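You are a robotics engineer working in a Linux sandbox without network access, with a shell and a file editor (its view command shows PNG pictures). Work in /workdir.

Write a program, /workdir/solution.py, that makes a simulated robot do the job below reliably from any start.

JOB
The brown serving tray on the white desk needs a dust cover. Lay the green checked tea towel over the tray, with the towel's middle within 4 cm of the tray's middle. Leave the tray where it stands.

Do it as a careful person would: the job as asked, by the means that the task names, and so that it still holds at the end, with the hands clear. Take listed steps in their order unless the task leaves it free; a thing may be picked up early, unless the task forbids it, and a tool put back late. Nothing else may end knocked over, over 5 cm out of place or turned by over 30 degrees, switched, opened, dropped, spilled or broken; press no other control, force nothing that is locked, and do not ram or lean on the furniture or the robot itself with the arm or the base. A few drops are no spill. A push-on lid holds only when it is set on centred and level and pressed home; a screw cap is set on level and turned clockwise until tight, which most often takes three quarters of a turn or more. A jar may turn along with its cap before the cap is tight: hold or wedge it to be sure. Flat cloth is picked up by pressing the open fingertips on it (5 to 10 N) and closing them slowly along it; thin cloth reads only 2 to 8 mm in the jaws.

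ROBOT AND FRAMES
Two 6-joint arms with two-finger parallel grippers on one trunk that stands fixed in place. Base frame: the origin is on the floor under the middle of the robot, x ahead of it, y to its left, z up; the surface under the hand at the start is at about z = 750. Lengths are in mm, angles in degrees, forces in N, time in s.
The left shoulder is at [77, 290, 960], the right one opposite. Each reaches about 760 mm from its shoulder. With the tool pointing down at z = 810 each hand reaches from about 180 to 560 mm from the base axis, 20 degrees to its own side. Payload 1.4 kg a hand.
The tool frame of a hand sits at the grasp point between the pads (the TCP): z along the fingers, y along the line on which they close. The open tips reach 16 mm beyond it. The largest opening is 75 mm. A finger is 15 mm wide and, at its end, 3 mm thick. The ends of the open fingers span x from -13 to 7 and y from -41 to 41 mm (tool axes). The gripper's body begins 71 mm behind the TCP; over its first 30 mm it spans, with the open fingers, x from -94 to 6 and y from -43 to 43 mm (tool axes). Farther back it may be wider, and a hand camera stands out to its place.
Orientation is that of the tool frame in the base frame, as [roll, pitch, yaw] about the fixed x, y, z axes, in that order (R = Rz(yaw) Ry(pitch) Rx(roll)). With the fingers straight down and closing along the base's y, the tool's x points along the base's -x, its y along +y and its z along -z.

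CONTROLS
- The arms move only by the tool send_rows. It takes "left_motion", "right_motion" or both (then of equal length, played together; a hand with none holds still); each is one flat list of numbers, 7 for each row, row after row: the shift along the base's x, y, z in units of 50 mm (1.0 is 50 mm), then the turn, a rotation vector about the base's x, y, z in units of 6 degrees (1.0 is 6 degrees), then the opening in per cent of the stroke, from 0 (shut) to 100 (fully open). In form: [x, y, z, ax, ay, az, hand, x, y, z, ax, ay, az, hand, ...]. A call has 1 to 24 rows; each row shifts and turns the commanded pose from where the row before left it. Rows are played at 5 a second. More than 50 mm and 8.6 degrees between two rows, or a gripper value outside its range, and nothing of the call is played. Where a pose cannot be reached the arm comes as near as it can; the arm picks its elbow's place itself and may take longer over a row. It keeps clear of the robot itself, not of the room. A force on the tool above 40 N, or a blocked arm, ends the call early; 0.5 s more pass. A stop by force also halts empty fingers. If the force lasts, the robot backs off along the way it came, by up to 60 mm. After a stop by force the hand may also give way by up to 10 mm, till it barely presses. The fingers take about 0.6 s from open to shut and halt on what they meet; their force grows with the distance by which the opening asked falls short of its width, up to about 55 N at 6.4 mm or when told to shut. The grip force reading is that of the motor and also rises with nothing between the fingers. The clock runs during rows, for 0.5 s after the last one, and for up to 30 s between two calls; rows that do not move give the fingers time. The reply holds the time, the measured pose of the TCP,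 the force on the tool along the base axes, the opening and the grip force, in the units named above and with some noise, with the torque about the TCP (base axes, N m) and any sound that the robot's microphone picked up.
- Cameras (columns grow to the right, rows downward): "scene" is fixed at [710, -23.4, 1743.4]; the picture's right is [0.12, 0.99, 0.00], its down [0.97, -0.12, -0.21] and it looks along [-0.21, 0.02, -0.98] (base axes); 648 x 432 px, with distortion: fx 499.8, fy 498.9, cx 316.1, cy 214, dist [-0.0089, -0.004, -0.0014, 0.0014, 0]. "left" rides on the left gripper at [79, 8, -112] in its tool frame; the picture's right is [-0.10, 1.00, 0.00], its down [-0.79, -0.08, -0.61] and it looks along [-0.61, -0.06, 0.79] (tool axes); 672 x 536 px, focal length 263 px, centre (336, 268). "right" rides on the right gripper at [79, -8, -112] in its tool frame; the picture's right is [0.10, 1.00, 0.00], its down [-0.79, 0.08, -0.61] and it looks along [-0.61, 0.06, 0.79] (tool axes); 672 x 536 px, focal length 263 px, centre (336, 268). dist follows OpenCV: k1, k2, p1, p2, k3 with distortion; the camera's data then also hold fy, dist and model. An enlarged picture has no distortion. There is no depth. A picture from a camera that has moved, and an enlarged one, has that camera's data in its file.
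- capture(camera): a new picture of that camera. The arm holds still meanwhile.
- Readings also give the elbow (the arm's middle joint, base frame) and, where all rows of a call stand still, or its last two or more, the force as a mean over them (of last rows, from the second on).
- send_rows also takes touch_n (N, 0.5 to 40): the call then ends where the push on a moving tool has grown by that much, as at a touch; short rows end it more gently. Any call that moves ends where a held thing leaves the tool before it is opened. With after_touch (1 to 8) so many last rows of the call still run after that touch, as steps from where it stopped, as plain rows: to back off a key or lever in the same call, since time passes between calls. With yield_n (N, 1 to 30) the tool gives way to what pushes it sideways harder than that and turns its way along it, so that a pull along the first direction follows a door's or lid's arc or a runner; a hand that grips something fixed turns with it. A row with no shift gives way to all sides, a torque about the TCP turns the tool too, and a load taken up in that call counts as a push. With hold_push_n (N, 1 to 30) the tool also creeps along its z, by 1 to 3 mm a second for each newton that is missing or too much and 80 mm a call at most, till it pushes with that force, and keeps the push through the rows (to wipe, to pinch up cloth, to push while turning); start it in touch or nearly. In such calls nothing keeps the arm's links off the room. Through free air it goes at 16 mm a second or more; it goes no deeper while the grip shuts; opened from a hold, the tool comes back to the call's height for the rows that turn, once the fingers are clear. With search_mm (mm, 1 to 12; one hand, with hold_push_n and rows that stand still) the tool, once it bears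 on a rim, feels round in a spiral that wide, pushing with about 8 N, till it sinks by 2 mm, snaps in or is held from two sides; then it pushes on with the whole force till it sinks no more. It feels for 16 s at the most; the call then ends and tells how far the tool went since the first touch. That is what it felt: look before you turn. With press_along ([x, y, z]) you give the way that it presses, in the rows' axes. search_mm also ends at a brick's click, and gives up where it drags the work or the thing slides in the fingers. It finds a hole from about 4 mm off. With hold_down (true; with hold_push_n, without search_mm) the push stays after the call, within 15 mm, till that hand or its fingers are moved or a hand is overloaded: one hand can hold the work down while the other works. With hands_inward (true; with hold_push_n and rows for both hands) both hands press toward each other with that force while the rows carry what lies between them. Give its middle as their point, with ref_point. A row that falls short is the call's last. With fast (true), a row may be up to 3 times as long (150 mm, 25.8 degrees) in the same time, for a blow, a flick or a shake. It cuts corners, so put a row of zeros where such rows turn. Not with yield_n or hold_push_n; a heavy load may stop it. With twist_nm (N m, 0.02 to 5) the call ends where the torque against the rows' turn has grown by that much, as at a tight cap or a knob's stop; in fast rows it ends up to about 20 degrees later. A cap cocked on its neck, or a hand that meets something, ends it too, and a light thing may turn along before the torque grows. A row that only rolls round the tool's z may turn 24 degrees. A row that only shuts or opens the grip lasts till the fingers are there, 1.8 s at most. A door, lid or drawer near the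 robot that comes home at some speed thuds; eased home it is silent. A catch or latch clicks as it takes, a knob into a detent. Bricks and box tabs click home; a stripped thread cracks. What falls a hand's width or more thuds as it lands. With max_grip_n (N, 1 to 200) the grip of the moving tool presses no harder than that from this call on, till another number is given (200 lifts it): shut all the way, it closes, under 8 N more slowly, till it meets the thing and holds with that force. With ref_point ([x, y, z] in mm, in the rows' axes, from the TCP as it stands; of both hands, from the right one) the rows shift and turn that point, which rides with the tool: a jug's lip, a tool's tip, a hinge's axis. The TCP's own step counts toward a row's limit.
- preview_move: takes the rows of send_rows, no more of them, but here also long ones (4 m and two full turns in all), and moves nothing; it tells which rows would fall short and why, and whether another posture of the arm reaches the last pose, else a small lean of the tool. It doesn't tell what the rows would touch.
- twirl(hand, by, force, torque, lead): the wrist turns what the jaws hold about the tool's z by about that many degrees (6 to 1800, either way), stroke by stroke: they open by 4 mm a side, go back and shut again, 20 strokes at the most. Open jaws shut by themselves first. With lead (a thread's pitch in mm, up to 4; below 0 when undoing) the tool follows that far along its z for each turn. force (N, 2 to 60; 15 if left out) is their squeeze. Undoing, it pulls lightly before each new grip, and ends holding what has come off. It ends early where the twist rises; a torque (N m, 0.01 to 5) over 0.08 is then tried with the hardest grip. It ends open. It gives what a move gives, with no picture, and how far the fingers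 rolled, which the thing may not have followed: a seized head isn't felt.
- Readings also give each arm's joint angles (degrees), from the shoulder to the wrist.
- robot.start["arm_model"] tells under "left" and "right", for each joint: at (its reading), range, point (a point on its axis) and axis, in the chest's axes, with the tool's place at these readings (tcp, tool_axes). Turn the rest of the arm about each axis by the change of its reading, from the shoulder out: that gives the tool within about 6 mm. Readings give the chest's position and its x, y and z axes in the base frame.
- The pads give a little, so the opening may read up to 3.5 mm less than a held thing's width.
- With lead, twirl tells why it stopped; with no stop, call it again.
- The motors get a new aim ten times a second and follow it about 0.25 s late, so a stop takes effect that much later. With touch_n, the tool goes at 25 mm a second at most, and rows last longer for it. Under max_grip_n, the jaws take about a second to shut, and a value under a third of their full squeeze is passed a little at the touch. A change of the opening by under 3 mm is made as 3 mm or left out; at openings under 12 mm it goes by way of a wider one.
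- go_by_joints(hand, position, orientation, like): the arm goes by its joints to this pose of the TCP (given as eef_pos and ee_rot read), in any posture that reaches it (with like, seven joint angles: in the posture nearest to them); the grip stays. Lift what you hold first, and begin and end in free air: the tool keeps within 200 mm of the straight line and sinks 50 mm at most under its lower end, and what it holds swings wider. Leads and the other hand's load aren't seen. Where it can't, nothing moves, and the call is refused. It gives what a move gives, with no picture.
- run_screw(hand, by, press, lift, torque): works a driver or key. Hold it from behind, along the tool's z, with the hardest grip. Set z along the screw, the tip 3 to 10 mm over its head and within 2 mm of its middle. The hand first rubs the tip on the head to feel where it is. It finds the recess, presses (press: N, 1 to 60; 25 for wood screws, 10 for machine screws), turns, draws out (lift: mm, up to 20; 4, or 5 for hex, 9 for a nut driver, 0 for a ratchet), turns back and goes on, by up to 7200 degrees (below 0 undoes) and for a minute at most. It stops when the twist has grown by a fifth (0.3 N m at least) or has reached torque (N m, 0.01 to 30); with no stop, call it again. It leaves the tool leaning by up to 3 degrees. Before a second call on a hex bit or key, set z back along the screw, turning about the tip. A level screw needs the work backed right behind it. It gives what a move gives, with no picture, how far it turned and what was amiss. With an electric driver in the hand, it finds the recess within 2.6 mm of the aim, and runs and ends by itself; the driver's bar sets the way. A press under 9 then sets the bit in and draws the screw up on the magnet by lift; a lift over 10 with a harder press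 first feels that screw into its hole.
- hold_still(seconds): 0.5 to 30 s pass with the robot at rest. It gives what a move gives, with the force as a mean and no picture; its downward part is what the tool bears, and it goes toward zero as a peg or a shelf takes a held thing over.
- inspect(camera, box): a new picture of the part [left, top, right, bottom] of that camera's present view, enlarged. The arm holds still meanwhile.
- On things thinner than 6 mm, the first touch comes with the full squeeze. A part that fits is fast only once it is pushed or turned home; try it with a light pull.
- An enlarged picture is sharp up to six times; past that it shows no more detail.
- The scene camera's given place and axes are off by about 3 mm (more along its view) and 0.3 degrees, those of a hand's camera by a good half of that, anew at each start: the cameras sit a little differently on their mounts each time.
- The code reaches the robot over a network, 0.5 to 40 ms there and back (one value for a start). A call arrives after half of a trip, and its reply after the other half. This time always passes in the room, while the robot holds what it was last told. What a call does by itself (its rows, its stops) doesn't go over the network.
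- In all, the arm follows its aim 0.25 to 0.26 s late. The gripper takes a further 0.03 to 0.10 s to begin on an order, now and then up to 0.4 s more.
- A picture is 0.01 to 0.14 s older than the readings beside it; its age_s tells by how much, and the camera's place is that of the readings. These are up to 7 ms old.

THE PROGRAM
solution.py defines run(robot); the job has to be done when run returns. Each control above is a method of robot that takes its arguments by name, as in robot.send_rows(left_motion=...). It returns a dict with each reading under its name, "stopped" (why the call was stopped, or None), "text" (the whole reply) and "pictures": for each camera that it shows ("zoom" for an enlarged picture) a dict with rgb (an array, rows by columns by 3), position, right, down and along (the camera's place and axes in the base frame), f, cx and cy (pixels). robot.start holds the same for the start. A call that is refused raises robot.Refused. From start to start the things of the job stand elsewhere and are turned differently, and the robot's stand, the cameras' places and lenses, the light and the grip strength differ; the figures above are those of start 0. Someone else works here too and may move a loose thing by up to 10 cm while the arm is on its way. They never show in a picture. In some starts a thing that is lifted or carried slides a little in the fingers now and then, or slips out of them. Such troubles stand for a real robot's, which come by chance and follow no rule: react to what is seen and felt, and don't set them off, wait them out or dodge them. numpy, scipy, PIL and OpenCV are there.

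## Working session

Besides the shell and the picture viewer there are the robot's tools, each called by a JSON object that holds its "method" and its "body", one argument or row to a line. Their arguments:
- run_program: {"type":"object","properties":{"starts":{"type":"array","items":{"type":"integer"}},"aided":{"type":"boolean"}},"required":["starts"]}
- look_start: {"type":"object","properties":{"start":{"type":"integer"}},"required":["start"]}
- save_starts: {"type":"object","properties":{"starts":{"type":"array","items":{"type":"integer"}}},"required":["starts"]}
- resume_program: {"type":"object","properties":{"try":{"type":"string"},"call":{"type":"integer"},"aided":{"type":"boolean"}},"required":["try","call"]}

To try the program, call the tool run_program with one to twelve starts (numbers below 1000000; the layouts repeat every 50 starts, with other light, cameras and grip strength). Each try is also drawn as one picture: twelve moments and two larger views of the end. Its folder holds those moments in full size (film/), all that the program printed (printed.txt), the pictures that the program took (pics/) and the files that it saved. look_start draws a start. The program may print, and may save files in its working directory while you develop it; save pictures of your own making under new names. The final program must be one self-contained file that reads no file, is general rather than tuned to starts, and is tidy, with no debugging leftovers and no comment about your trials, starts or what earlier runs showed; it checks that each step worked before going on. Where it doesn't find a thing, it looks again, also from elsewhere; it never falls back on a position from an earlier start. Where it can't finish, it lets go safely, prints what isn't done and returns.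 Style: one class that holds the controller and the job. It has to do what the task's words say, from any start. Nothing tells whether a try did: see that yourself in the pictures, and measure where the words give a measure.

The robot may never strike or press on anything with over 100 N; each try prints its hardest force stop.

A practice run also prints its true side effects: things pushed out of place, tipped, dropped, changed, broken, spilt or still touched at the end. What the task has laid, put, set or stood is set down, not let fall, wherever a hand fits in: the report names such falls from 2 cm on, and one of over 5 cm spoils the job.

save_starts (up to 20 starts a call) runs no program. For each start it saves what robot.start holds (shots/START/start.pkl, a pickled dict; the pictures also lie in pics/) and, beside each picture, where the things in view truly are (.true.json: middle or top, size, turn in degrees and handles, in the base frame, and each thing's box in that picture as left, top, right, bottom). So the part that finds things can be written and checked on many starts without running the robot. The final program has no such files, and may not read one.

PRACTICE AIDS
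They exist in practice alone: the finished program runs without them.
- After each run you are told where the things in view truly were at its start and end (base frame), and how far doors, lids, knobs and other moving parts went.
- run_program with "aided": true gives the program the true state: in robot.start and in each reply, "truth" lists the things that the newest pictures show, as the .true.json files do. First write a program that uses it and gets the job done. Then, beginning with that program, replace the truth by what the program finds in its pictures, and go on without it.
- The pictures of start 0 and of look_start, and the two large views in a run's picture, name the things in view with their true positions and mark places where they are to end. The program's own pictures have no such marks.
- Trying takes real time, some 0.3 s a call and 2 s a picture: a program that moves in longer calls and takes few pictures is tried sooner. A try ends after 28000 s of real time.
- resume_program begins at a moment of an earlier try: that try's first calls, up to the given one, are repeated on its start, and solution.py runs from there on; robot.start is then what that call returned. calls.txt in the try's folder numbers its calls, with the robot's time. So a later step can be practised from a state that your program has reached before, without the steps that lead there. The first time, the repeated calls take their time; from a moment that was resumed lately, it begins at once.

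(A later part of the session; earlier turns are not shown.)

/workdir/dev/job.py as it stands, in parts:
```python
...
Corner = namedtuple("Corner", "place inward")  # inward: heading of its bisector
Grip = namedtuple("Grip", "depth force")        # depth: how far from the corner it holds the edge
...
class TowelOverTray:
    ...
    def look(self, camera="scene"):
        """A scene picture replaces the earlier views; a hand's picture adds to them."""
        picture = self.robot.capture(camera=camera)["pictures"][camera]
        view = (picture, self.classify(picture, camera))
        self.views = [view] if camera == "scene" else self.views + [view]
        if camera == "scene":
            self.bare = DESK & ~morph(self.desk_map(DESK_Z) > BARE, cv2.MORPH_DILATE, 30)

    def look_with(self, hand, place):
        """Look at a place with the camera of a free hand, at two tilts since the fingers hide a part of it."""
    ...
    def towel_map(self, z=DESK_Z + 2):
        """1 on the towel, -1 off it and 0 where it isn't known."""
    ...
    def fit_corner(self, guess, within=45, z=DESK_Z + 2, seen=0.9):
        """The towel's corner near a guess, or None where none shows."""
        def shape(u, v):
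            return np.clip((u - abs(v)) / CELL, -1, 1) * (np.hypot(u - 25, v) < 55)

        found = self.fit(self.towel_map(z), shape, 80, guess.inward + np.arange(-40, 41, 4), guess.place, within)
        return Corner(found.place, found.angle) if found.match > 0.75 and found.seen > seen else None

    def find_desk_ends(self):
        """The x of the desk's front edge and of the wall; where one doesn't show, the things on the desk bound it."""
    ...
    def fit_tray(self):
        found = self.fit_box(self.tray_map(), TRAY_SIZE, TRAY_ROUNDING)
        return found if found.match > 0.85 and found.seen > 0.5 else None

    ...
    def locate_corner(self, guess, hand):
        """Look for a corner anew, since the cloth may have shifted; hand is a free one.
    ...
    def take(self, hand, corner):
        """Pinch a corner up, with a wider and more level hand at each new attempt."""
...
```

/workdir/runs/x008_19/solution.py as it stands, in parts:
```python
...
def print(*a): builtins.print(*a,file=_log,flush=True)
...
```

View /workdir/pics/m.png

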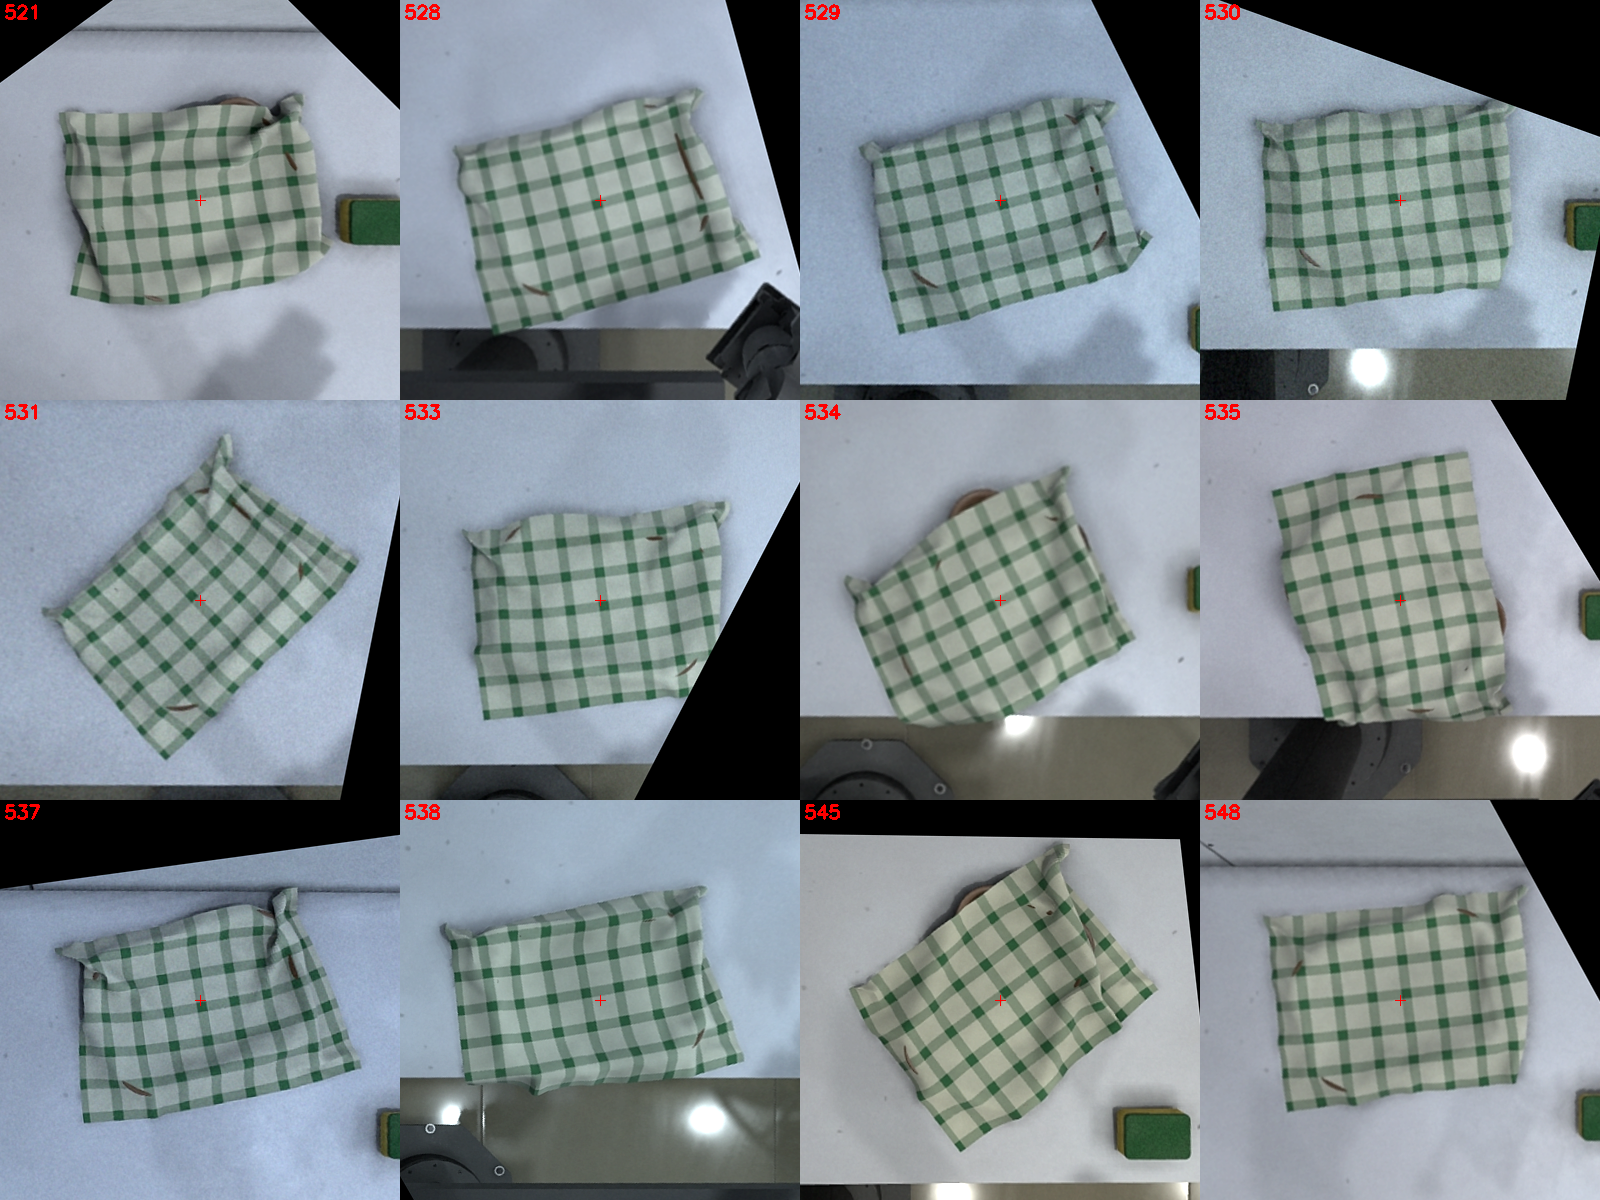

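```bash
cd /workdir && sed -n 42,52p runs/048_start521/calls.txt; cat > dev/s2.py <<'EOF'
class X(Dbg):
    def run(s):
        s.holding = {'right': Grip(38, 57)}; s.opening['right'] = 0; s.opening['left'] = 45
        s.look(); s.tray = s.fit_tray(); s.front, s.wall = s.find_desk_ends()
        g = Corner(np.array([655, 157.5]), 514)
        print('scene', s.fit_corner(g), s.fit_corner(g, 130))
        s.look_with('left', g.place)
        print('hand', s.fit_corner(g, 130), s.fit_corner(g, 130, seen=.6))
        m = s.towel_map(); cv2.imwrite('map.png', cv2.resize(((m[::-1, ::-1] + 1) * 127).astype('u1'), None, fx=2, fy=2, interpolation=0))
        c = s.locate_corner(g, 'left'); print(c)
        s.take('left', c); print(s.holding)
EOF
cat dev/job.py dev/dbg.py dev/s2.py > solution.py
```

```text
42 62.3 s capture
43 63.8 s send_rows
44 65.9 s send_rows
45 67.5 s send_rows
46 69.2 s send_rows
47 71.3 s send_rows
48 71.4 s capture
49 73.5 s send_rows
50 73.5 s capture
51 75.5 s send_rows
52 77.5 s send_rows
```

{"method": "resume_program", "body": {
  "try": "048_start521",
  "call": 47
}}

```text
start 521: the program ran to its end; ended at 124 s after 37 calls; force stops 0; side effects: towel is still touched; picture: runs/050_start521/film.png
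truly, at the start (base frame, mm): tea towel middle [500.0, 221.0, 751.0], its own corners [[287.0, 357.0, 752.0], [300.0, 62.0, 751.0], [716.0, 85.0, 754.0], [698.0, 382.0, 752.0]], 99% lying open; tray top [556.0, -239.0, 754.0], turned -58.0 degrees; serving tray middle [556.0, -239.0, 761.0], turned -58.0 degrees
truly, at the end (base frame, mm): tea towel middle [448.0, 225.0, 757.0], its own corners [[209.0, 301.0, 751.0], [304.0, 74.0, 767.0], [649.0, 133.0, 756.0], [612.0, 410.0, 752.0]], 81% lying open; tray top [556.0, -239.0, 754.0], turned -58.0 degrees; serving tray middle [556.0, -239.0, 761.0], turned -58.0 degrees
scene None Corner(place=array([630., 110.]), inward=482.0)
hand Corner(place=array([652.5, 140. ]), inward=514.0) Corner(place=array([652.5, 140. ]), inward=514.0)
Corner(place=array([630., 110.]), inward=482.0)
{'right': Grip(depth=38, force=57), 'left': Grip(depth=np.float64(38.87584107325524), force=56.4)}
```

```bash
cd /workdir && cp dev/job.py solution.py && python3 -c "
import random
random.seed()
lay=[0,1,2,3,4,5,6,8,9,10,11,12,13,14,15,16,22,24,39,40,41,42,43,44,46,47,49]
random.shuffle(lay)
print([50*random.randrange(300,19000)+l for l in lay])"
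```

```text
[350643, 865102, 732965, 653308, 741549, 917397, 191744, 744962, 887309, 428455, 917066, 227506, 35342, 920514, 182853, 277110, 312290, 942196, 70951, 49672, 911104, 395761, 269339, 74074, 380200, 523241, 23013]
```

{"method": "run_program", "body": {
  "starts": [350643,865102,732965,653308,741549,917397,191744,744962,887309,428455,917066,227506]
}}

```text
start 350643: the program ran to its end; ended at 146 s after 66 calls; force stops 0; side effects: none; picture: runs/051_start350643/film.png
truly, at the start (base frame, mm): tea towel middle [550.0, 271.0, 751.0], its own corners [[337.0, 407.0, 752.0], [350.0, 112.0, 751.0], [766.0, 135.0, 754.0], [748.0, 432.0, 752.0]], 99% lying open; tray top [644.0, -94.0, 754.0], turned -114.0 degrees
truly, at the end (base frame, mm): tea towel middle [644.0, -99.0, 762.0], its own corners [[505.0, -295.0, 751.0], [731.0, -294.0, 751.0], [795.0, 90.0, 758.0], [527.0, 113.0, 752.0]], 83% lying open; tray top [644.0, -93.0, 754.0], turned -114.0 degrees; sponge middle [590.0, -450.0, 766.0]
Done: the towel's middle is 6 mm from the tray's and 100% of the tray is covered.

start 865102: the program ran to its end; ended at 112 s after 65 calls; force stops 0; side effects: none; picture: runs/051_start865102/film.png
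truly, at the start (base frame, mm): tea towel middle [500.0, 221.0, 751.0], its own corners [[287.0, 357.0, 752.0], [300.0, 62.0, 751.0], [716.0, 85.0, 754.0], [698.0, 382.0, 752.0]], 99% lying open; tray top [542.0, -125.0, 754.0], turned -49.0 degrees; serving tray middle [542.0, -125.0, 761.0], turned -49.0 degrees; sponge middle [400.0, -405.0, 766.0]
truly, at the end (base frame, mm): tea towel middle [544.0, -136.0, 760.0], its own corners [[593.0, -379.0, 752.0], [780.0, -179.0, 766.0], [520.0, 100.0, 752.0], [299.0, -91.0, 753.0]], 89% lying open; tray top [542.0, -125.0, 754.0], turned -49.0 degrees; sponge middle [400.0, -405.0, 766.0]
Done: the towel's middle is 13 mm from the tray's and 100% of the tray is covered.

start 732965: the program ran to its end; ended at 96 s after 54 calls; force stops 0; side effects: none; picture: runs/051_start732965/film.png
truly, at the start (base frame, mm): tea towel middle [550.0, 271.0, 751.0], its own corners [[337.0, 407.0, 752.0], [350.0, 112.0, 751.0], [766.0, 135.0, 754.0], [748.0, 432.0, 752.0]], 99% lying open; tray top [396.0, -68.0, 754.0], turned -92.0 degrees; serving tray middle [396.0, -68.0, 761.0], turned -92.0 degrees; sponge middle [314.0, -450.0, 766.0]
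truly, at the end (base frame, mm): tea towel middle [379.0, -64.0, 759.0], its own corners [[272.0, -286.0, 751.0], [532.0, -235.0, 751.0], [505.0, 143.0, 757.0], [253.0, 123.0, 703.0]], 81% lying open; tray top [396.0, -68.0, 754.0], turned -92.0 degrees; sponge middle [314.0, -450.0, 766.0]
Done: the towel's middle is 18 mm from the tray's and 100% of the tray is covered.

start 653308: the program ran to its end; ended at 149 s after 66 calls; force stops 0; side effects: none; picture: runs/051_start653308/film.png
truly, at the start (base frame, mm): tea towel middle [550.0, 171.0, 751.0], its own corners [[337.0, 307.0, 752.0], [350.0, 12.0, 751.0], [766.0, 35.0, 754.0], [748.0, 332.0, 752.0]], 99% lying open; tray top [538.0, -172.0, 754.0], turned -113.0 degrees; serving tray middle [538.0, -172.0, 761.0], turned -113.0 degrees; sponge middle [450.0, -518.0, 766.0]
truly, at the end (base frame, mm): tea towel middle [523.0, -171.0, 763.0], its own corners [[351.0, -343.0, 757.0], [636.0, -351.0, 761.0], [711.0, -27.0, 766.0], [448.0, 60.0, 751.0]], 80% lying open; tray top [538.0, -172.0, 754.0], turned -113.0 degrees; sponge middle [450.0, -518.0, 766.0]
Done: the towel's middle is 12 mm from the tray's and 100% of the tray is covered.

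start 741549: the program ran to its end; ended at 112 s after 54 calls; force stops 0; side effects: none; picture: runs/051_start741549/film.png
truly, at the start (base frame, mm): tea towel middle [500.0, 221.0, 751.0], its own corners [[287.0, 357.0, 752.0], [300.0, 62.0, 751.0], [716.0, 85.0, 754.0], [698.0, 382.0, 752.0]], 99% lying open; tray top [374.0, -196.0, 754.0], turned 40.0 degrees; serving tray middle [374.0, -196.0, 761.0], turned 40.0 degrees; sponge middle [298.0, -500.0, 766.0]
truly, at the end (base frame, mm): tea towel middle [362.0, -196.0, 757.0], its own corners [[210.0, -125.0, 669.0], [205.0, -385.0, 746.0], [584.0, -283.0, 766.0], [512.0, 0.0, 752.0]], 85% lying open; tray top [374.0, -196.0, 754.0], turned 40.0 degrees; sponge middle [298.0, -500.0, 766.0]; serving tray middle [374.0, -196.0, 761.0], turned 40.0 degrees
Done: the towel's middle is 15 mm from the tray's and 100% of the tray is covered.

start 917397: the program ran to its end; ended at 114 s after 64 calls; force stops 0; side effects: none; picture: runs/051_start917397/film.png
truly, at the start (base frame, mm): tea towel middle [550.0, 221.0, 751.0], its own corners [[337.0, 357.0, 752.0], [350.0, 62.0, 751.0], [766.0, 85.0, 754.0], [748.0, 382.0, 752.0]], 99% lying open; tray top [503.0, -224.0, 754.0], turned 75.0 degrees; serving tray middle [503.0, -224.0, 761.0], turned 75.0 degrees; sponge middle [309.0, -500.0, 766.0]
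truly, at the end (base frame, mm): tea towel middle [491.0, -240.0, 762.0], its own corners [[377.0, -330.0, 753.0], [597.0, -426.0, 751.0], [645.0, -59.0, 755.0], [358.0, -35.0, 754.0]], 79% lying open; tray top [503.0, -224.0, 754.0], turned 75.0 degrees; sponge middle [309.0, -500.0, 766.0]; serving tray middle [503.0, -224.0, 761.0], turned 75.0 degrees
Done: the towel's middle is 4 mm from the tray's and 100% of the tray is covered.

start 191744: the program ran to its end; ended at 126 s after 74 calls; force stops 0; side effects: none; picture: runs/051_start191744/film.png
truly, at the start (base frame, mm): tea towel middle [550.0, 271.0, 751.0], its own corners [[337.0, 407.0, 752.0], [350.0, 112.0, 751.0], [766.0, 135.0, 754.0], [748.0, 432.0, 752.0]], 99% lying open; tray top [395.0, -211.0, 754.0], turned -47.0 degrees; serving tray middle [395.0, -211.0, 761.0], turned -47.0 degrees
truly, at the end (base frame, mm): tea towel middle [390.0, -218.0, 763.0], its own corners [[380.0, -428.0, 751.0], [556.0, -358.0, 751.0], [481.0, -2.0, 753.0], [261.0, -88.0, 702.0]], 73% lying open; tray top [395.0, -211.0, 754.0], turned -47.0 degrees; sponge middle [450.0, -528.0, 766.0]; serving tray middle [395.0, -211.0, 761.0], turned -47.0 degrees
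Done: the towel's middle is 14 mm from the tray's and 95% of the tray is covered.

start 744962: the program ran to its end; ended at 125 s after 75 calls; force stops 0; side effects: none; picture: runs/051_start744962/film.png
truly, at the start (base frame, mm): tea towel middle [600.0, 271.0, 751.0], its own corners [[387.0, 407.0, 752.0], [400.0, 112.0, 751.0], [816.0, 135.0, 754.0], [798.0, 431.0, 752.0]], 99% lying open; tray top [673.0, -188.0, 754.0], turned -135.0 degrees; serving tray middle [673.0, -188.0, 761.0], turned -135.0 degrees; sponge middle [606.0, -450.0, 766.0]
truly, at the end (base frame, mm): tea towel middle [687.0, -176.0, 760.0], its own corners [[590.0, -354.0, 754.0], [847.0, -348.0, 751.0], [795.0, 46.0, 754.0], [517.0, -5.0, 752.0]], 86% lying open; tray top [673.0, -188.0, 754.0], turned -135.0 degrees; sponge middle [606.0, -450.0, 766.0]
Done: the towel's middle is 23 mm from the tray's and 97% of the tray is covered.

start 887309: the program ran to its end; ended at 95 s after 54 calls; force stops 0; side effects: none; picture: runs/051_start887309/film.png
truly, at the start (base frame, mm): tea towel middle [600.0, 221.0, 751.0], its own corners [[387.0, 357.0, 752.0], [400.0, 62.0, 751.0], [816.0, 85.0, 754.0], [798.0, 381.0, 752.0]], 99% lying open; tray top [502.0, -156.0, 754.0], turned 56.0 degrees; serving tray middle [502.0, -156.0, 761.0], turned 56.0 degrees; sponge middle [414.0, -500.0, 766.0]
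truly, at the end (base frame, mm): tea towel middle [492.0, -145.0, 761.0], its own corners [[295.0, -264.0, 719.0], [515.0, -377.0, 751.0], [710.0, -33.0, 758.0], [457.0, 99.0, 752.0]], 88% lying open; tray top [502.0, -156.0, 754.0], turned 56.0 degrees; sponge middle [414.0, -500.0, 766.0]
Done: the towel's middle is 17 mm from the tray's and 100% of the tray is covered.

start 428455: the program ran to its end; ended at 96 s after 51 calls; force stops 0; side effects: none; picture: runs/051_start428455/film.png
truly, at the start (base frame, mm): tea towel middle [500.0, 221.0, 751.0], its own corners [[287.0, 357.0, 752.0], [300.0, 62.0, 751.0], [716.0, 85.0, 754.0], [698.0, 382.0, 752.0]], 99% lying open; tray top [407.0, -136.0, 754.0], turned -138.0 degrees; serving tray middle [407.0, -136.0, 761.0], turned -138.0 degrees; sponge middle [284.0, -500.0, 766.0]
truly, at the end (base frame, mm): tea towel middle [404.0, -144.0, 760.0], its own corners [[184.0, -72.0, 719.0], [261.0, -334.0, 766.0], [637.0, -226.0, 755.0], [548.0, 55.0, 752.0]], 91% lying open; tray top [407.0, -136.0, 754.0], turned -138.0 degrees; sponge middle [284.0, -500.0, 766.0]; serving tray middle [407.0, -136.0, 761.0], turned -138.0 degrees
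Done: the towel's middle is 10 mm from the tray's and 100% of the tray is covered.

start 917066: the program ran to its end; ended at 105 s after 53 calls; force stops 0; side effects: none; picture: runs/051_start917066/film.png
truly, at the start (base frame, mm): tea towel middle [500.0, 171.0, 751.0], its own corners [[287.0, 307.0, 752.0], [300.0, 12.0, 751.0], [716.0, 35.0, 754.0], [698.0, 332.0, 752.0]], 99% lying open; tray top [375.0, -230.0, 754.0], turned 169.0 degrees; serving tray middle [375.0, -230.0, 761.0], turned 169.0 degrees; sponge middle [400.0, -436.0, 766.0]
truly, at the end (base frame, mm): tea towel middle [387.0, -220.0, 764.0], its own corners [[184.0, -123.0, 757.0], [200.0, -347.0, 752.0], [597.0, -343.0, 755.0], [505.0, -76.0, 751.0]], 81% lying open; tray top [375.0, -230.0, 754.0], turned 169.0 degrees; sponge middle [400.0, -436.0, 766.0]; serving tray middle [375.0, -230.0, 761.0], turned 169.0 degrees
Done: the towel's middle is 11 mm from the tray's and 99% of the tray is covered.

start 227506: the program ran to its end; ended at 127 s after 69 calls; force stops 0; side effects: none; picture: runs/051_start227506/film.png
truly, at the start (base frame, mm): tea towel middle [550.0, 171.0, 751.0], its own corners [[337.0, 307.0, 752.0], [350.0, 12.0, 751.0], [766.0, 35.0, 754.0], [748.0, 332.0, 752.0]], 99% lying open; tray top [663.0, -342.0, 754.0], turned -48.0 degrees; serving tray middle [663.0, -342.0, 761.0], turned -48.0 degrees; sponge middle [450.0, -632.0, 766.0]
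truly, at the end (base frame, mm): tea towel middle [682.0, -354.0, 762.0], its own corners [[690.0, -585.0, 754.0], [825.0, -443.0, 794.0], [714.0, -114.0, 755.0], [457.0, -250.0, 751.0]], 84% lying open; tray top [663.0, -342.0, 754.0], turned -48.0 degrees; sponge middle [450.0, -632.0, 766.0]
Done: the towel's middle is 13 mm from the tray's and 100% of the tray is covered.
```

```bash
cd /workdir; python3 dev/fin.py 051 4
```

```text
(no output)
```

View /workdir/pics/m.png

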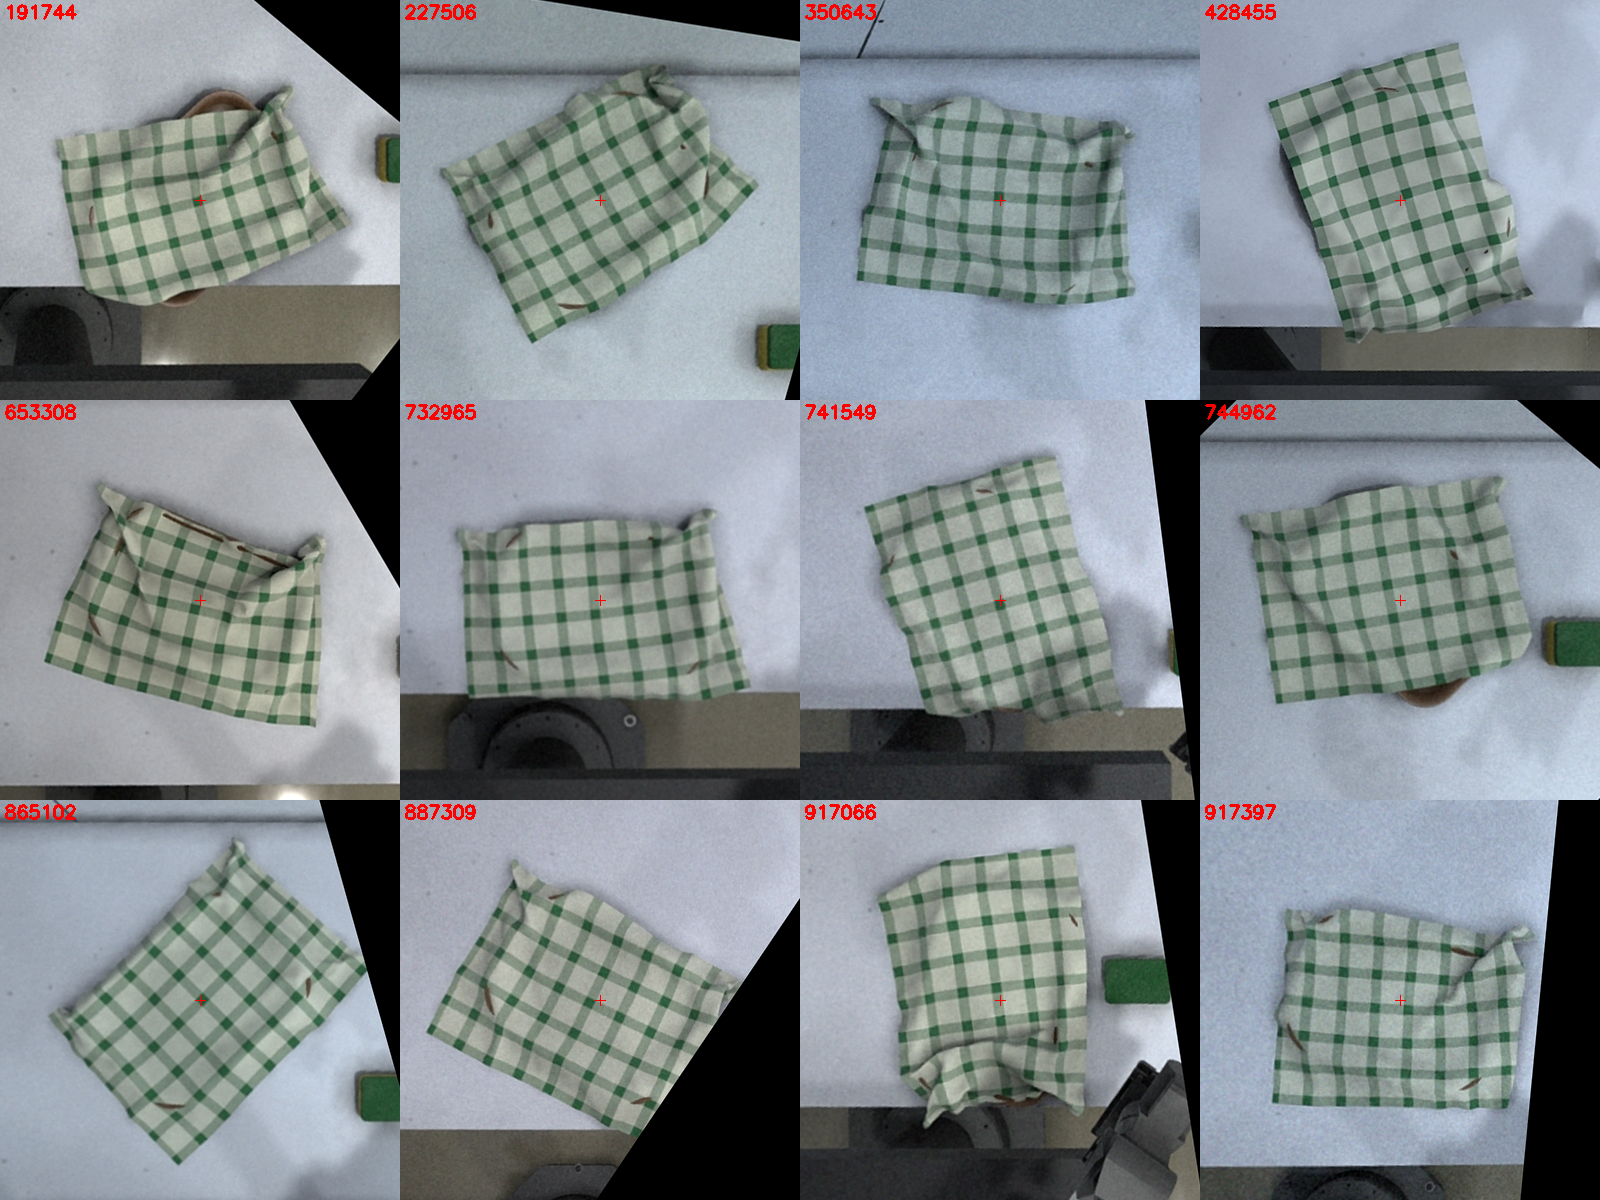

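{"method": "run_program", "body": {
  "starts": [35342,920514,182853,277110,312290,942196,70951,49672,911104,395761,74074,380200]
}}

```text
start 35342: the program ran to its end; ended at 103 s after 49 calls; force stops 0; side effects: none; picture: runs/052_start35342/film.png
truly, at the start (base frame, mm): tea towel middle [550.0, 171.0, 751.0], its own corners [[337.0, 307.0, 752.0], [350.0, 12.0, 751.0], [766.0, 35.0, 754.0], [748.0, 332.0, 752.0]], 99% lying open; tray top [477.0, -237.0, 754.0], turned 20.0 degrees; serving tray middle [477.0, -237.0, 761.0], turned 20.0 degrees; sponge middle [450.0, -592.0, 766.0]
truly, at the end (base frame, mm): tea towel middle [476.0, -225.0, 764.0], its own corners [[272.0, -147.0, 764.0], [355.0, -402.0, 752.0], [698.0, -310.0, 755.0], [614.0, -33.0, 752.0]], 80% lying open; tray top [477.0, -237.0, 754.0], turned 20.0 degrees; sponge middle [450.0, -592.0, 766.0]; serving tray middle [477.0, -237.0, 761.0], turned 20.0 degrees
Done: the towel's middle is 15 mm from the tray's and 100% of the tray is covered.

start 920514: the program ran to its end; ended at 120 s after 67 calls; force stops 0; side effects: none; picture: runs/052_start920514/film.png
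truly, at the start (base frame, mm): tea towel middle [600.0, 221.0, 751.0], its own corners [[387.0, 357.0, 752.0], [400.0, 62.0, 751.0], [816.0, 85.0, 754.0], [798.0, 381.0, 752.0]], 99% lying open; tray top [630.0, -271.0, 754.0], turned 99.0 degrees; serving tray middle [630.0, -271.0, 761.0], turned 99.0 degrees
truly, at the end (base frame, mm): tea towel middle [632.0, -259.0, 761.0], its own corners [[546.0, -492.0, 752.0], [808.0, -416.0, 751.0], [732.0, -48.0, 755.0], [451.0, -94.0, 751.0]], 86% lying open; tray top [630.0, -271.0, 754.0], turned 99.0 degrees; sponge middle [500.0, -543.0, 766.0]
Done: the towel's middle is 12 mm from the tray's and 100% of the tray is covered.

start 182853: the program ran to its end; ended at 123 s after 74 calls; force stops 0; side effects: none; picture: runs/052_start182853/film.png
truly, at the start (base frame, mm): tea towel middle [550.0, 171.0, 751.0], its own corners [[337.0, 307.0, 752.0], [350.0, 12.0, 751.0], [766.0, 35.0, 754.0], [748.0, 332.0, 752.0]], 99% lying open; tray top [653.0, -265.0, 754.0], turned 21.0 degrees; serving tray middle [653.0, -265.0, 761.0], turned 21.0 degrees
truly, at the end (base frame, mm): tea towel middle [659.0, -278.0, 761.0], its own corners [[613.0, -503.0, 751.0], [818.0, -435.0, 751.0], [739.0, -54.0, 753.0], [468.0, -130.0, 752.0]], 83% lying open; tray top [653.0, -265.0, 754.0], turned 21.0 degrees
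Done: the towel's middle is 5 mm from the tray's and 98% of the tray is covered.

start 277110: the program ran to its end; ended at 105 s after 56 calls; force stops 0; side effects: none; picture: runs/052_start277110/film.png
truly, at the start (base frame, mm): tea towel middle [500.0, 171.0, 751.0], its own corners [[287.0, 307.0, 752.0], [300.0, 12.0, 751.0], [716.0, 35.0, 754.0], [698.0, 332.0, 752.0]], 99% lying open; tray top [497.0, -380.0, 754.0], turned -167.0 degrees; serving tray middle [497.0, -380.0, 761.0], turned -167.0 degrees; sponge middle [400.0, -587.0, 766.0]
truly, at the end (base frame, mm): tea towel middle [498.0, -375.0, 761.0], its own corners [[344.0, -544.0, 759.0], [574.0, -568.0, 751.0], [676.0, -209.0, 756.0], [385.0, -162.0, 751.0]], 84% lying open; tray top [497.0, -380.0, 754.0], turned -167.0 degrees; sponge middle [403.0, -588.0, 766.0]; serving tray middle [497.0, -380.0, 761.0], turned -167.0 degrees
Done: the towel's middle is 22 mm from the tray's and 97% of the tray is covered.

start 312290: the program ran to its end; ended at 84 s after 45 calls; force stops 0; side effects: none; picture: runs/052_start312290/film.png
truly, at the start (base frame, mm): tea towel middle [500.0, 271.0, 751.0], its own corners [[287.0, 407.0, 752.0], [300.0, 112.0, 751.0], [716.0, 135.0, 754.0], [698.0, 432.0, 752.0]], 99% lying open; tray top [596.0, -178.0, 754.0], turned -32.0 degrees; serving tray middle [596.0, -178.0, 761.0], turned -32.0 degrees; sponge middle [400.0, -409.0, 766.0]
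truly, at the end (base frame, mm): tea towel middle [603.0, -178.0, 760.0], its own corners [[579.0, -420.0, 757.0], [807.0, -285.0, 775.0], [644.0, 59.0, 761.0], [386.0, -64.0, 752.0]], 90% lying open; tray top [596.0, -178.0, 754.0], turned -32.0 degrees; sponge middle [400.0, -409.0, 766.0]
Done: the towel's middle is 4 mm from the tray's and 100% of the tray is covered.

start 942196: the program ran to its end; ended at 94 s after 57 calls; force stops 0; side effects: none; picture: runs/052_start942196/film.png
truly, at the start (base frame, mm): tea towel middle [500.0, 271.0, 751.0], its own corners [[287.0, 407.0, 752.0], [300.0, 112.0, 751.0], [716.0, 135.0, 754.0], [698.0, 432.0, 752.0]], 99% lying open; tray top [570.0, -227.0, 754.0], turned 173.0 degrees; serving tray middle [570.0, -227.0, 761.0], turned 173.0 degrees; sponge middle [400.0, -481.0, 766.0]
truly, at the end (base frame, mm): tea towel middle [576.0, -227.0, 760.0], its own corners [[630.0, -436.0, 751.0], [807.0, -281.0, 769.0], [572.0, 12.0, 759.0], [338.0, -160.0, 751.0]], 88% lying open; tray top [570.0, -227.0, 754.0], turned 173.0 degrees; sponge middle [400.0, -481.0, 766.0]
Done: the towel's middle is 5 mm from the tray's and 98% of the tray is covered.

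start 70951: the program ran to its end; ended at 105 s after 58 calls; force stops 0; side effects: none; picture: runs/052_start70951/film.png
truly, at the start (base frame, mm): tea towel middle [550.0, 221.0, 751.0], its own corners [[337.0, 357.0, 752.0], [350.0, 62.0, 751.0], [766.0, 85.0, 754.0], [748.0, 382.0, 752.0]], 99% lying open; tray top [434.0, -147.0, 754.0], turned -41.0 degrees; serving tray middle [434.0, -147.0, 761.0], turned -41.0 degrees
truly, at the end (base frame, mm): tea towel middle [433.0, -146.0, 761.0], its own corners [[508.0, -310.0, 751.0], [664.0, -208.0, 751.0], [413.0, 86.0, 751.0], [256.0, -94.0, 683.0]], 77% lying open; tray top [434.0, -147.0, 754.0], turned -41.0 degrees; sponge middle [346.0, -500.0, 766.0]; serving tray middle [434.0, -147.0, 761.0], turned -41.0 degrees
Done: the towel's middle is 11 mm from the tray's and 100% of the tray is covered.

start 49672: the program ran to its end; ended at 121 s after 70 calls; force stops 0; side effects: none; picture: runs/052_start49672/film.png
truly, at the start (base frame, mm): tea towel middle [550.0, 171.0, 751.0], its own corners [[337.0, 307.0, 752.0], [350.0, 12.0, 751.0], [766.0, 35.0, 754.0], [748.0, 332.0, 752.0]], 99% lying open; tray top [522.0, -255.0, 754.0], turned -78.0 degrees; serving tray middle [522.0, -255.0, 761.0], turned -78.0 degrees
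truly, at the end (base frame, mm): tea towel middle [528.0, -260.0, 763.0], its own corners [[465.0, -483.0, 753.0], [679.0, -430.0, 751.0], [631.0, -39.0, 754.0], [349.0, -93.0, 752.0]], 82% lying open; tray top [522.0, -255.0, 754.0], turned -78.0 degrees; sponge middle [450.0, -595.0, 766.0]; serving tray middle [522.0, -255.0, 761.0], turned -78.0 degrees
Done: the towel's middle is 11 mm from the tray's and 100% of the tray is covered.

start 911104: the program ran to its end; ended at 118 s after 67 calls; force stops 0; side effects: none; picture: runs/052_start911104/film.png
truly, at the start (base frame, mm): tea towel middle [500.0, 221.0, 751.0], its own corners [[287.0, 357.0, 752.0], [300.0, 62.0, 751.0], [716.0, 85.0, 754.0], [698.0, 382.0, 752.0]], 99% lying open; tray top [404.0, -186.0, 754.0], turned -106.0 degrees; serving tray middle [404.0, -186.0, 761.0], turned -106.0 degrees; sponge middle [400.0, -432.0, 766.0]
truly, at the end (base frame, mm): tea towel middle [400.0, -178.0, 762.0], its own corners [[307.0, -386.0, 751.0], [530.0, -369.0, 751.0], [539.0, 16.0, 759.0], [252.0, 19.0, 753.0]], 85% lying open; tray top [404.0, -186.0, 754.0], turned -106.0 degrees; sponge middle [400.0, -432.0, 766.0]; serving tray middle [404.0, -186.0, 761.0], turned -106.0 degrees
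Done: the towel's middle is 14 mm from the tray's and 100% of the tray is covered.

start 395761: the program ran to its end; ended at 64 s after 37 calls; force stops 0; side effects: none; picture: runs/052_start395761/film.png
truly, at the start (base frame, mm): tea towel middle [550.0, 221.0, 751.0], its own corners [[337.0, 357.0, 752.0], [350.0, 62.0, 751.0], [766.0, 85.0, 754.0], [748.0, 382.0, 752.0]], 99% lying open; tray top [415.0, -185.0, 754.0], turned 164.0 degrees; serving tray middle [415.0, -185.0, 761.0], turned 164.0 degrees
truly, at the end (base frame, mm): tea towel middle [422.0, -189.0, 759.0], its own corners [[239.0, -46.0, 723.0], [249.0, -312.0, 728.0], [614.0, -348.0, 754.0], [629.0, -55.0, 752.0]], 87% lying open; tray top [415.0, -185.0, 754.0], turned 164.0 degrees; sponge middle [383.0, -500.0, 766.0]; serving tray middle [415.0, -185.0, 761.0], turned 164.0 degrees
Done: the towel's middle is 13 mm from the tray's and 100% of the tray is covered.

start 74074: the program ran to its end; ended at 112 s after 65 calls; force stops 0; side effects: none; picture: runs/052_start74074/film.png
truly, at the start (base frame, mm): tea towel middle [550.0, 221.0, 751.0], its own corners [[337.0, 357.0, 752.0], [350.0, 62.0, 751.0], [766.0, 85.0, 754.0], [748.0, 382.0, 752.0]], 99% lying open; tray top [617.0, -470.0, 754.0], turned -92.0 degrees; serving tray middle [617.0, -470.0, 761.0], turned -92.0 degrees; sponge middle [450.0, -636.0, 766.0]
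truly, at the end (base frame, mm): tea towel middle [623.0, -485.0, 761.0], its own corners [[533.0, -592.0, 763.0], [772.0, -673.0, 751.0], [746.0, -273.0, 753.0], [457.0, -304.0, 752.0]], 82% lying open; tray top [617.0, -470.0, 754.0], turned -92.0 degrees; sponge middle [450.0, -636.0, 766.0]
Done: the towel's middle is 10 mm from the tray's and 100% of the tray is covered.

start 380200: the program ran to its end; ended at 111 s after 60 calls; force stops 0; side effects: none; picture: runs/052_start380200/film.png
truly, at the start (base frame, mm): tea towel middle [550.0, 221.0, 751.0], its own corners [[337.0, 357.0, 752.0], [350.0, 62.0, 751.0], [766.0, 85.0, 754.0], [748.0, 382.0, 752.0]], 99% lying open; tray top [655.0, -194.0, 754.0], turned -147.0 degrees; serving tray middle [655.0, -194.0, 761.0], turned -147.0 degrees
truly, at the end (base frame, mm): tea towel middle [662.0, -176.0, 760.0], its own corners [[607.0, -384.0, 751.0], [833.0, -333.0, 777.0], [759.0, 45.0, 759.0], [485.0, -7.0, 754.0]], 86% lying open; tray top [655.0, -194.0, 754.0], turned -147.0 degrees; sponge middle [591.0, -500.0, 766.0]
Done: the towel's middle is 22 mm from the tray's and 96% of the tray is covered.
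```

```bash
cd /workdir; python3 dev/fin.py 052 4; cmp dev/job.py solution.py && echo same; grep -n -i -E "truth|open\(|debug|trial|start [0-9]|run [0-9]" solution.py; python3 - <<'EOF'
import math
d={350643:((644,-99),(644,-93)),865102:((544,-136),(542,-125)),732965:((379,-64),(396,-68)),653308:((523,-171),(538,-172)),741549:((362,-196),(374,-196)),917397:((491,-240),(503,-224)),191744:((390,-218),(395,-211)),744962:((687,-176),(673,-188)),887309:((492,-145),(502,-156)),428455:((404,-144),(407,-136)),917066:((387,-220),(375,-230)),227506:((682,-354),(663,-342)),
35342:((476,-225),(477,-237)),920514:((632,-259),(630,-271)),182853:((659,-278),(653,-265)),277110:((498,-375),(497,-380)),312290:((603,-178),(596,-178)),942196:((576,-227),(570,-227)),70951:((433,-146),(434,-147)),49672:((528,-260),(522,-255)),911104:((400,-178),(404,-186)),395761:((422,-189),(415,-185)),74074:((623,-485),(617,-470)),380200:((662,-176),(655,-194))}
e=sorted(round(math.dist(*v),1) for v in d.values()); print(len(e),e)
EOF
```

```text
same
24 [1.4, 5.1, 6.0, 6.0, 7.0, 7.8, 8.1, 8.5, 8.6, 8.9, 11.2, 12.0, 12.0, 12.2, 14.3, 14.9, 15.0, 15.6, 16.2, 17.5, 18.4, 19.3, 20.0, 22.5]
```

View /workdir/pics/m.png

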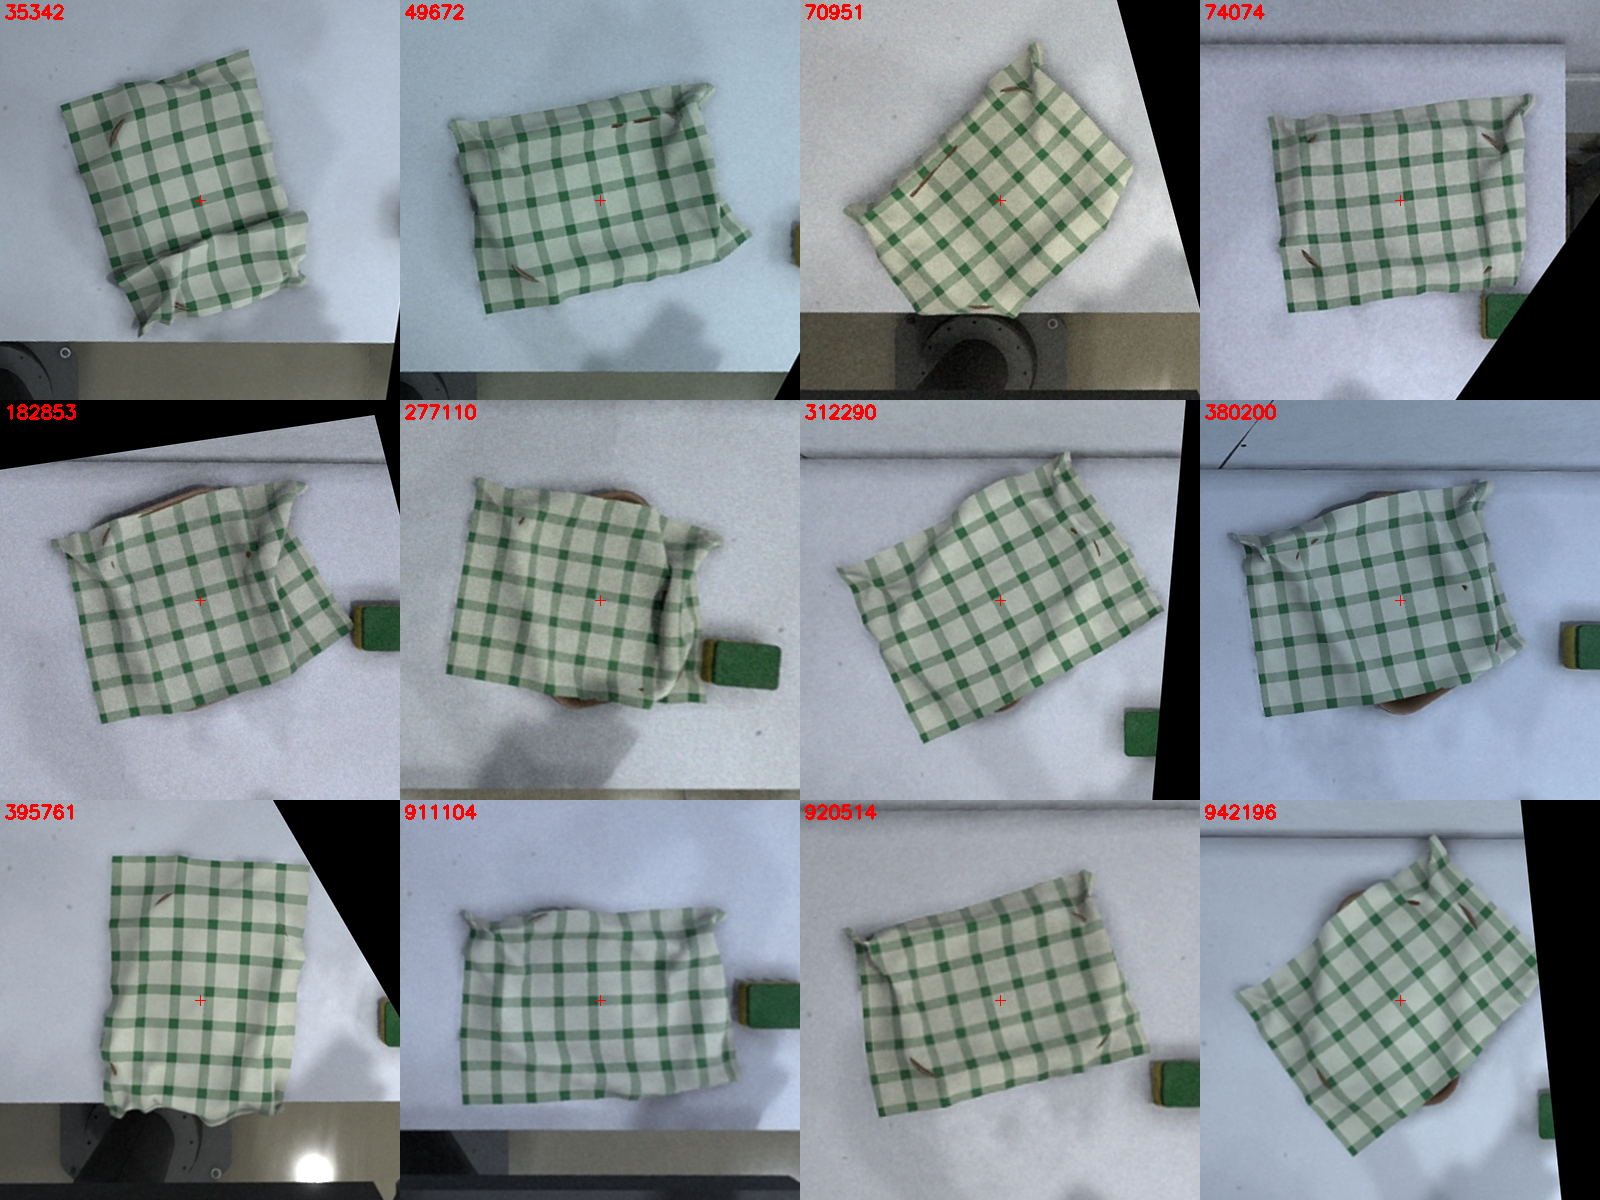

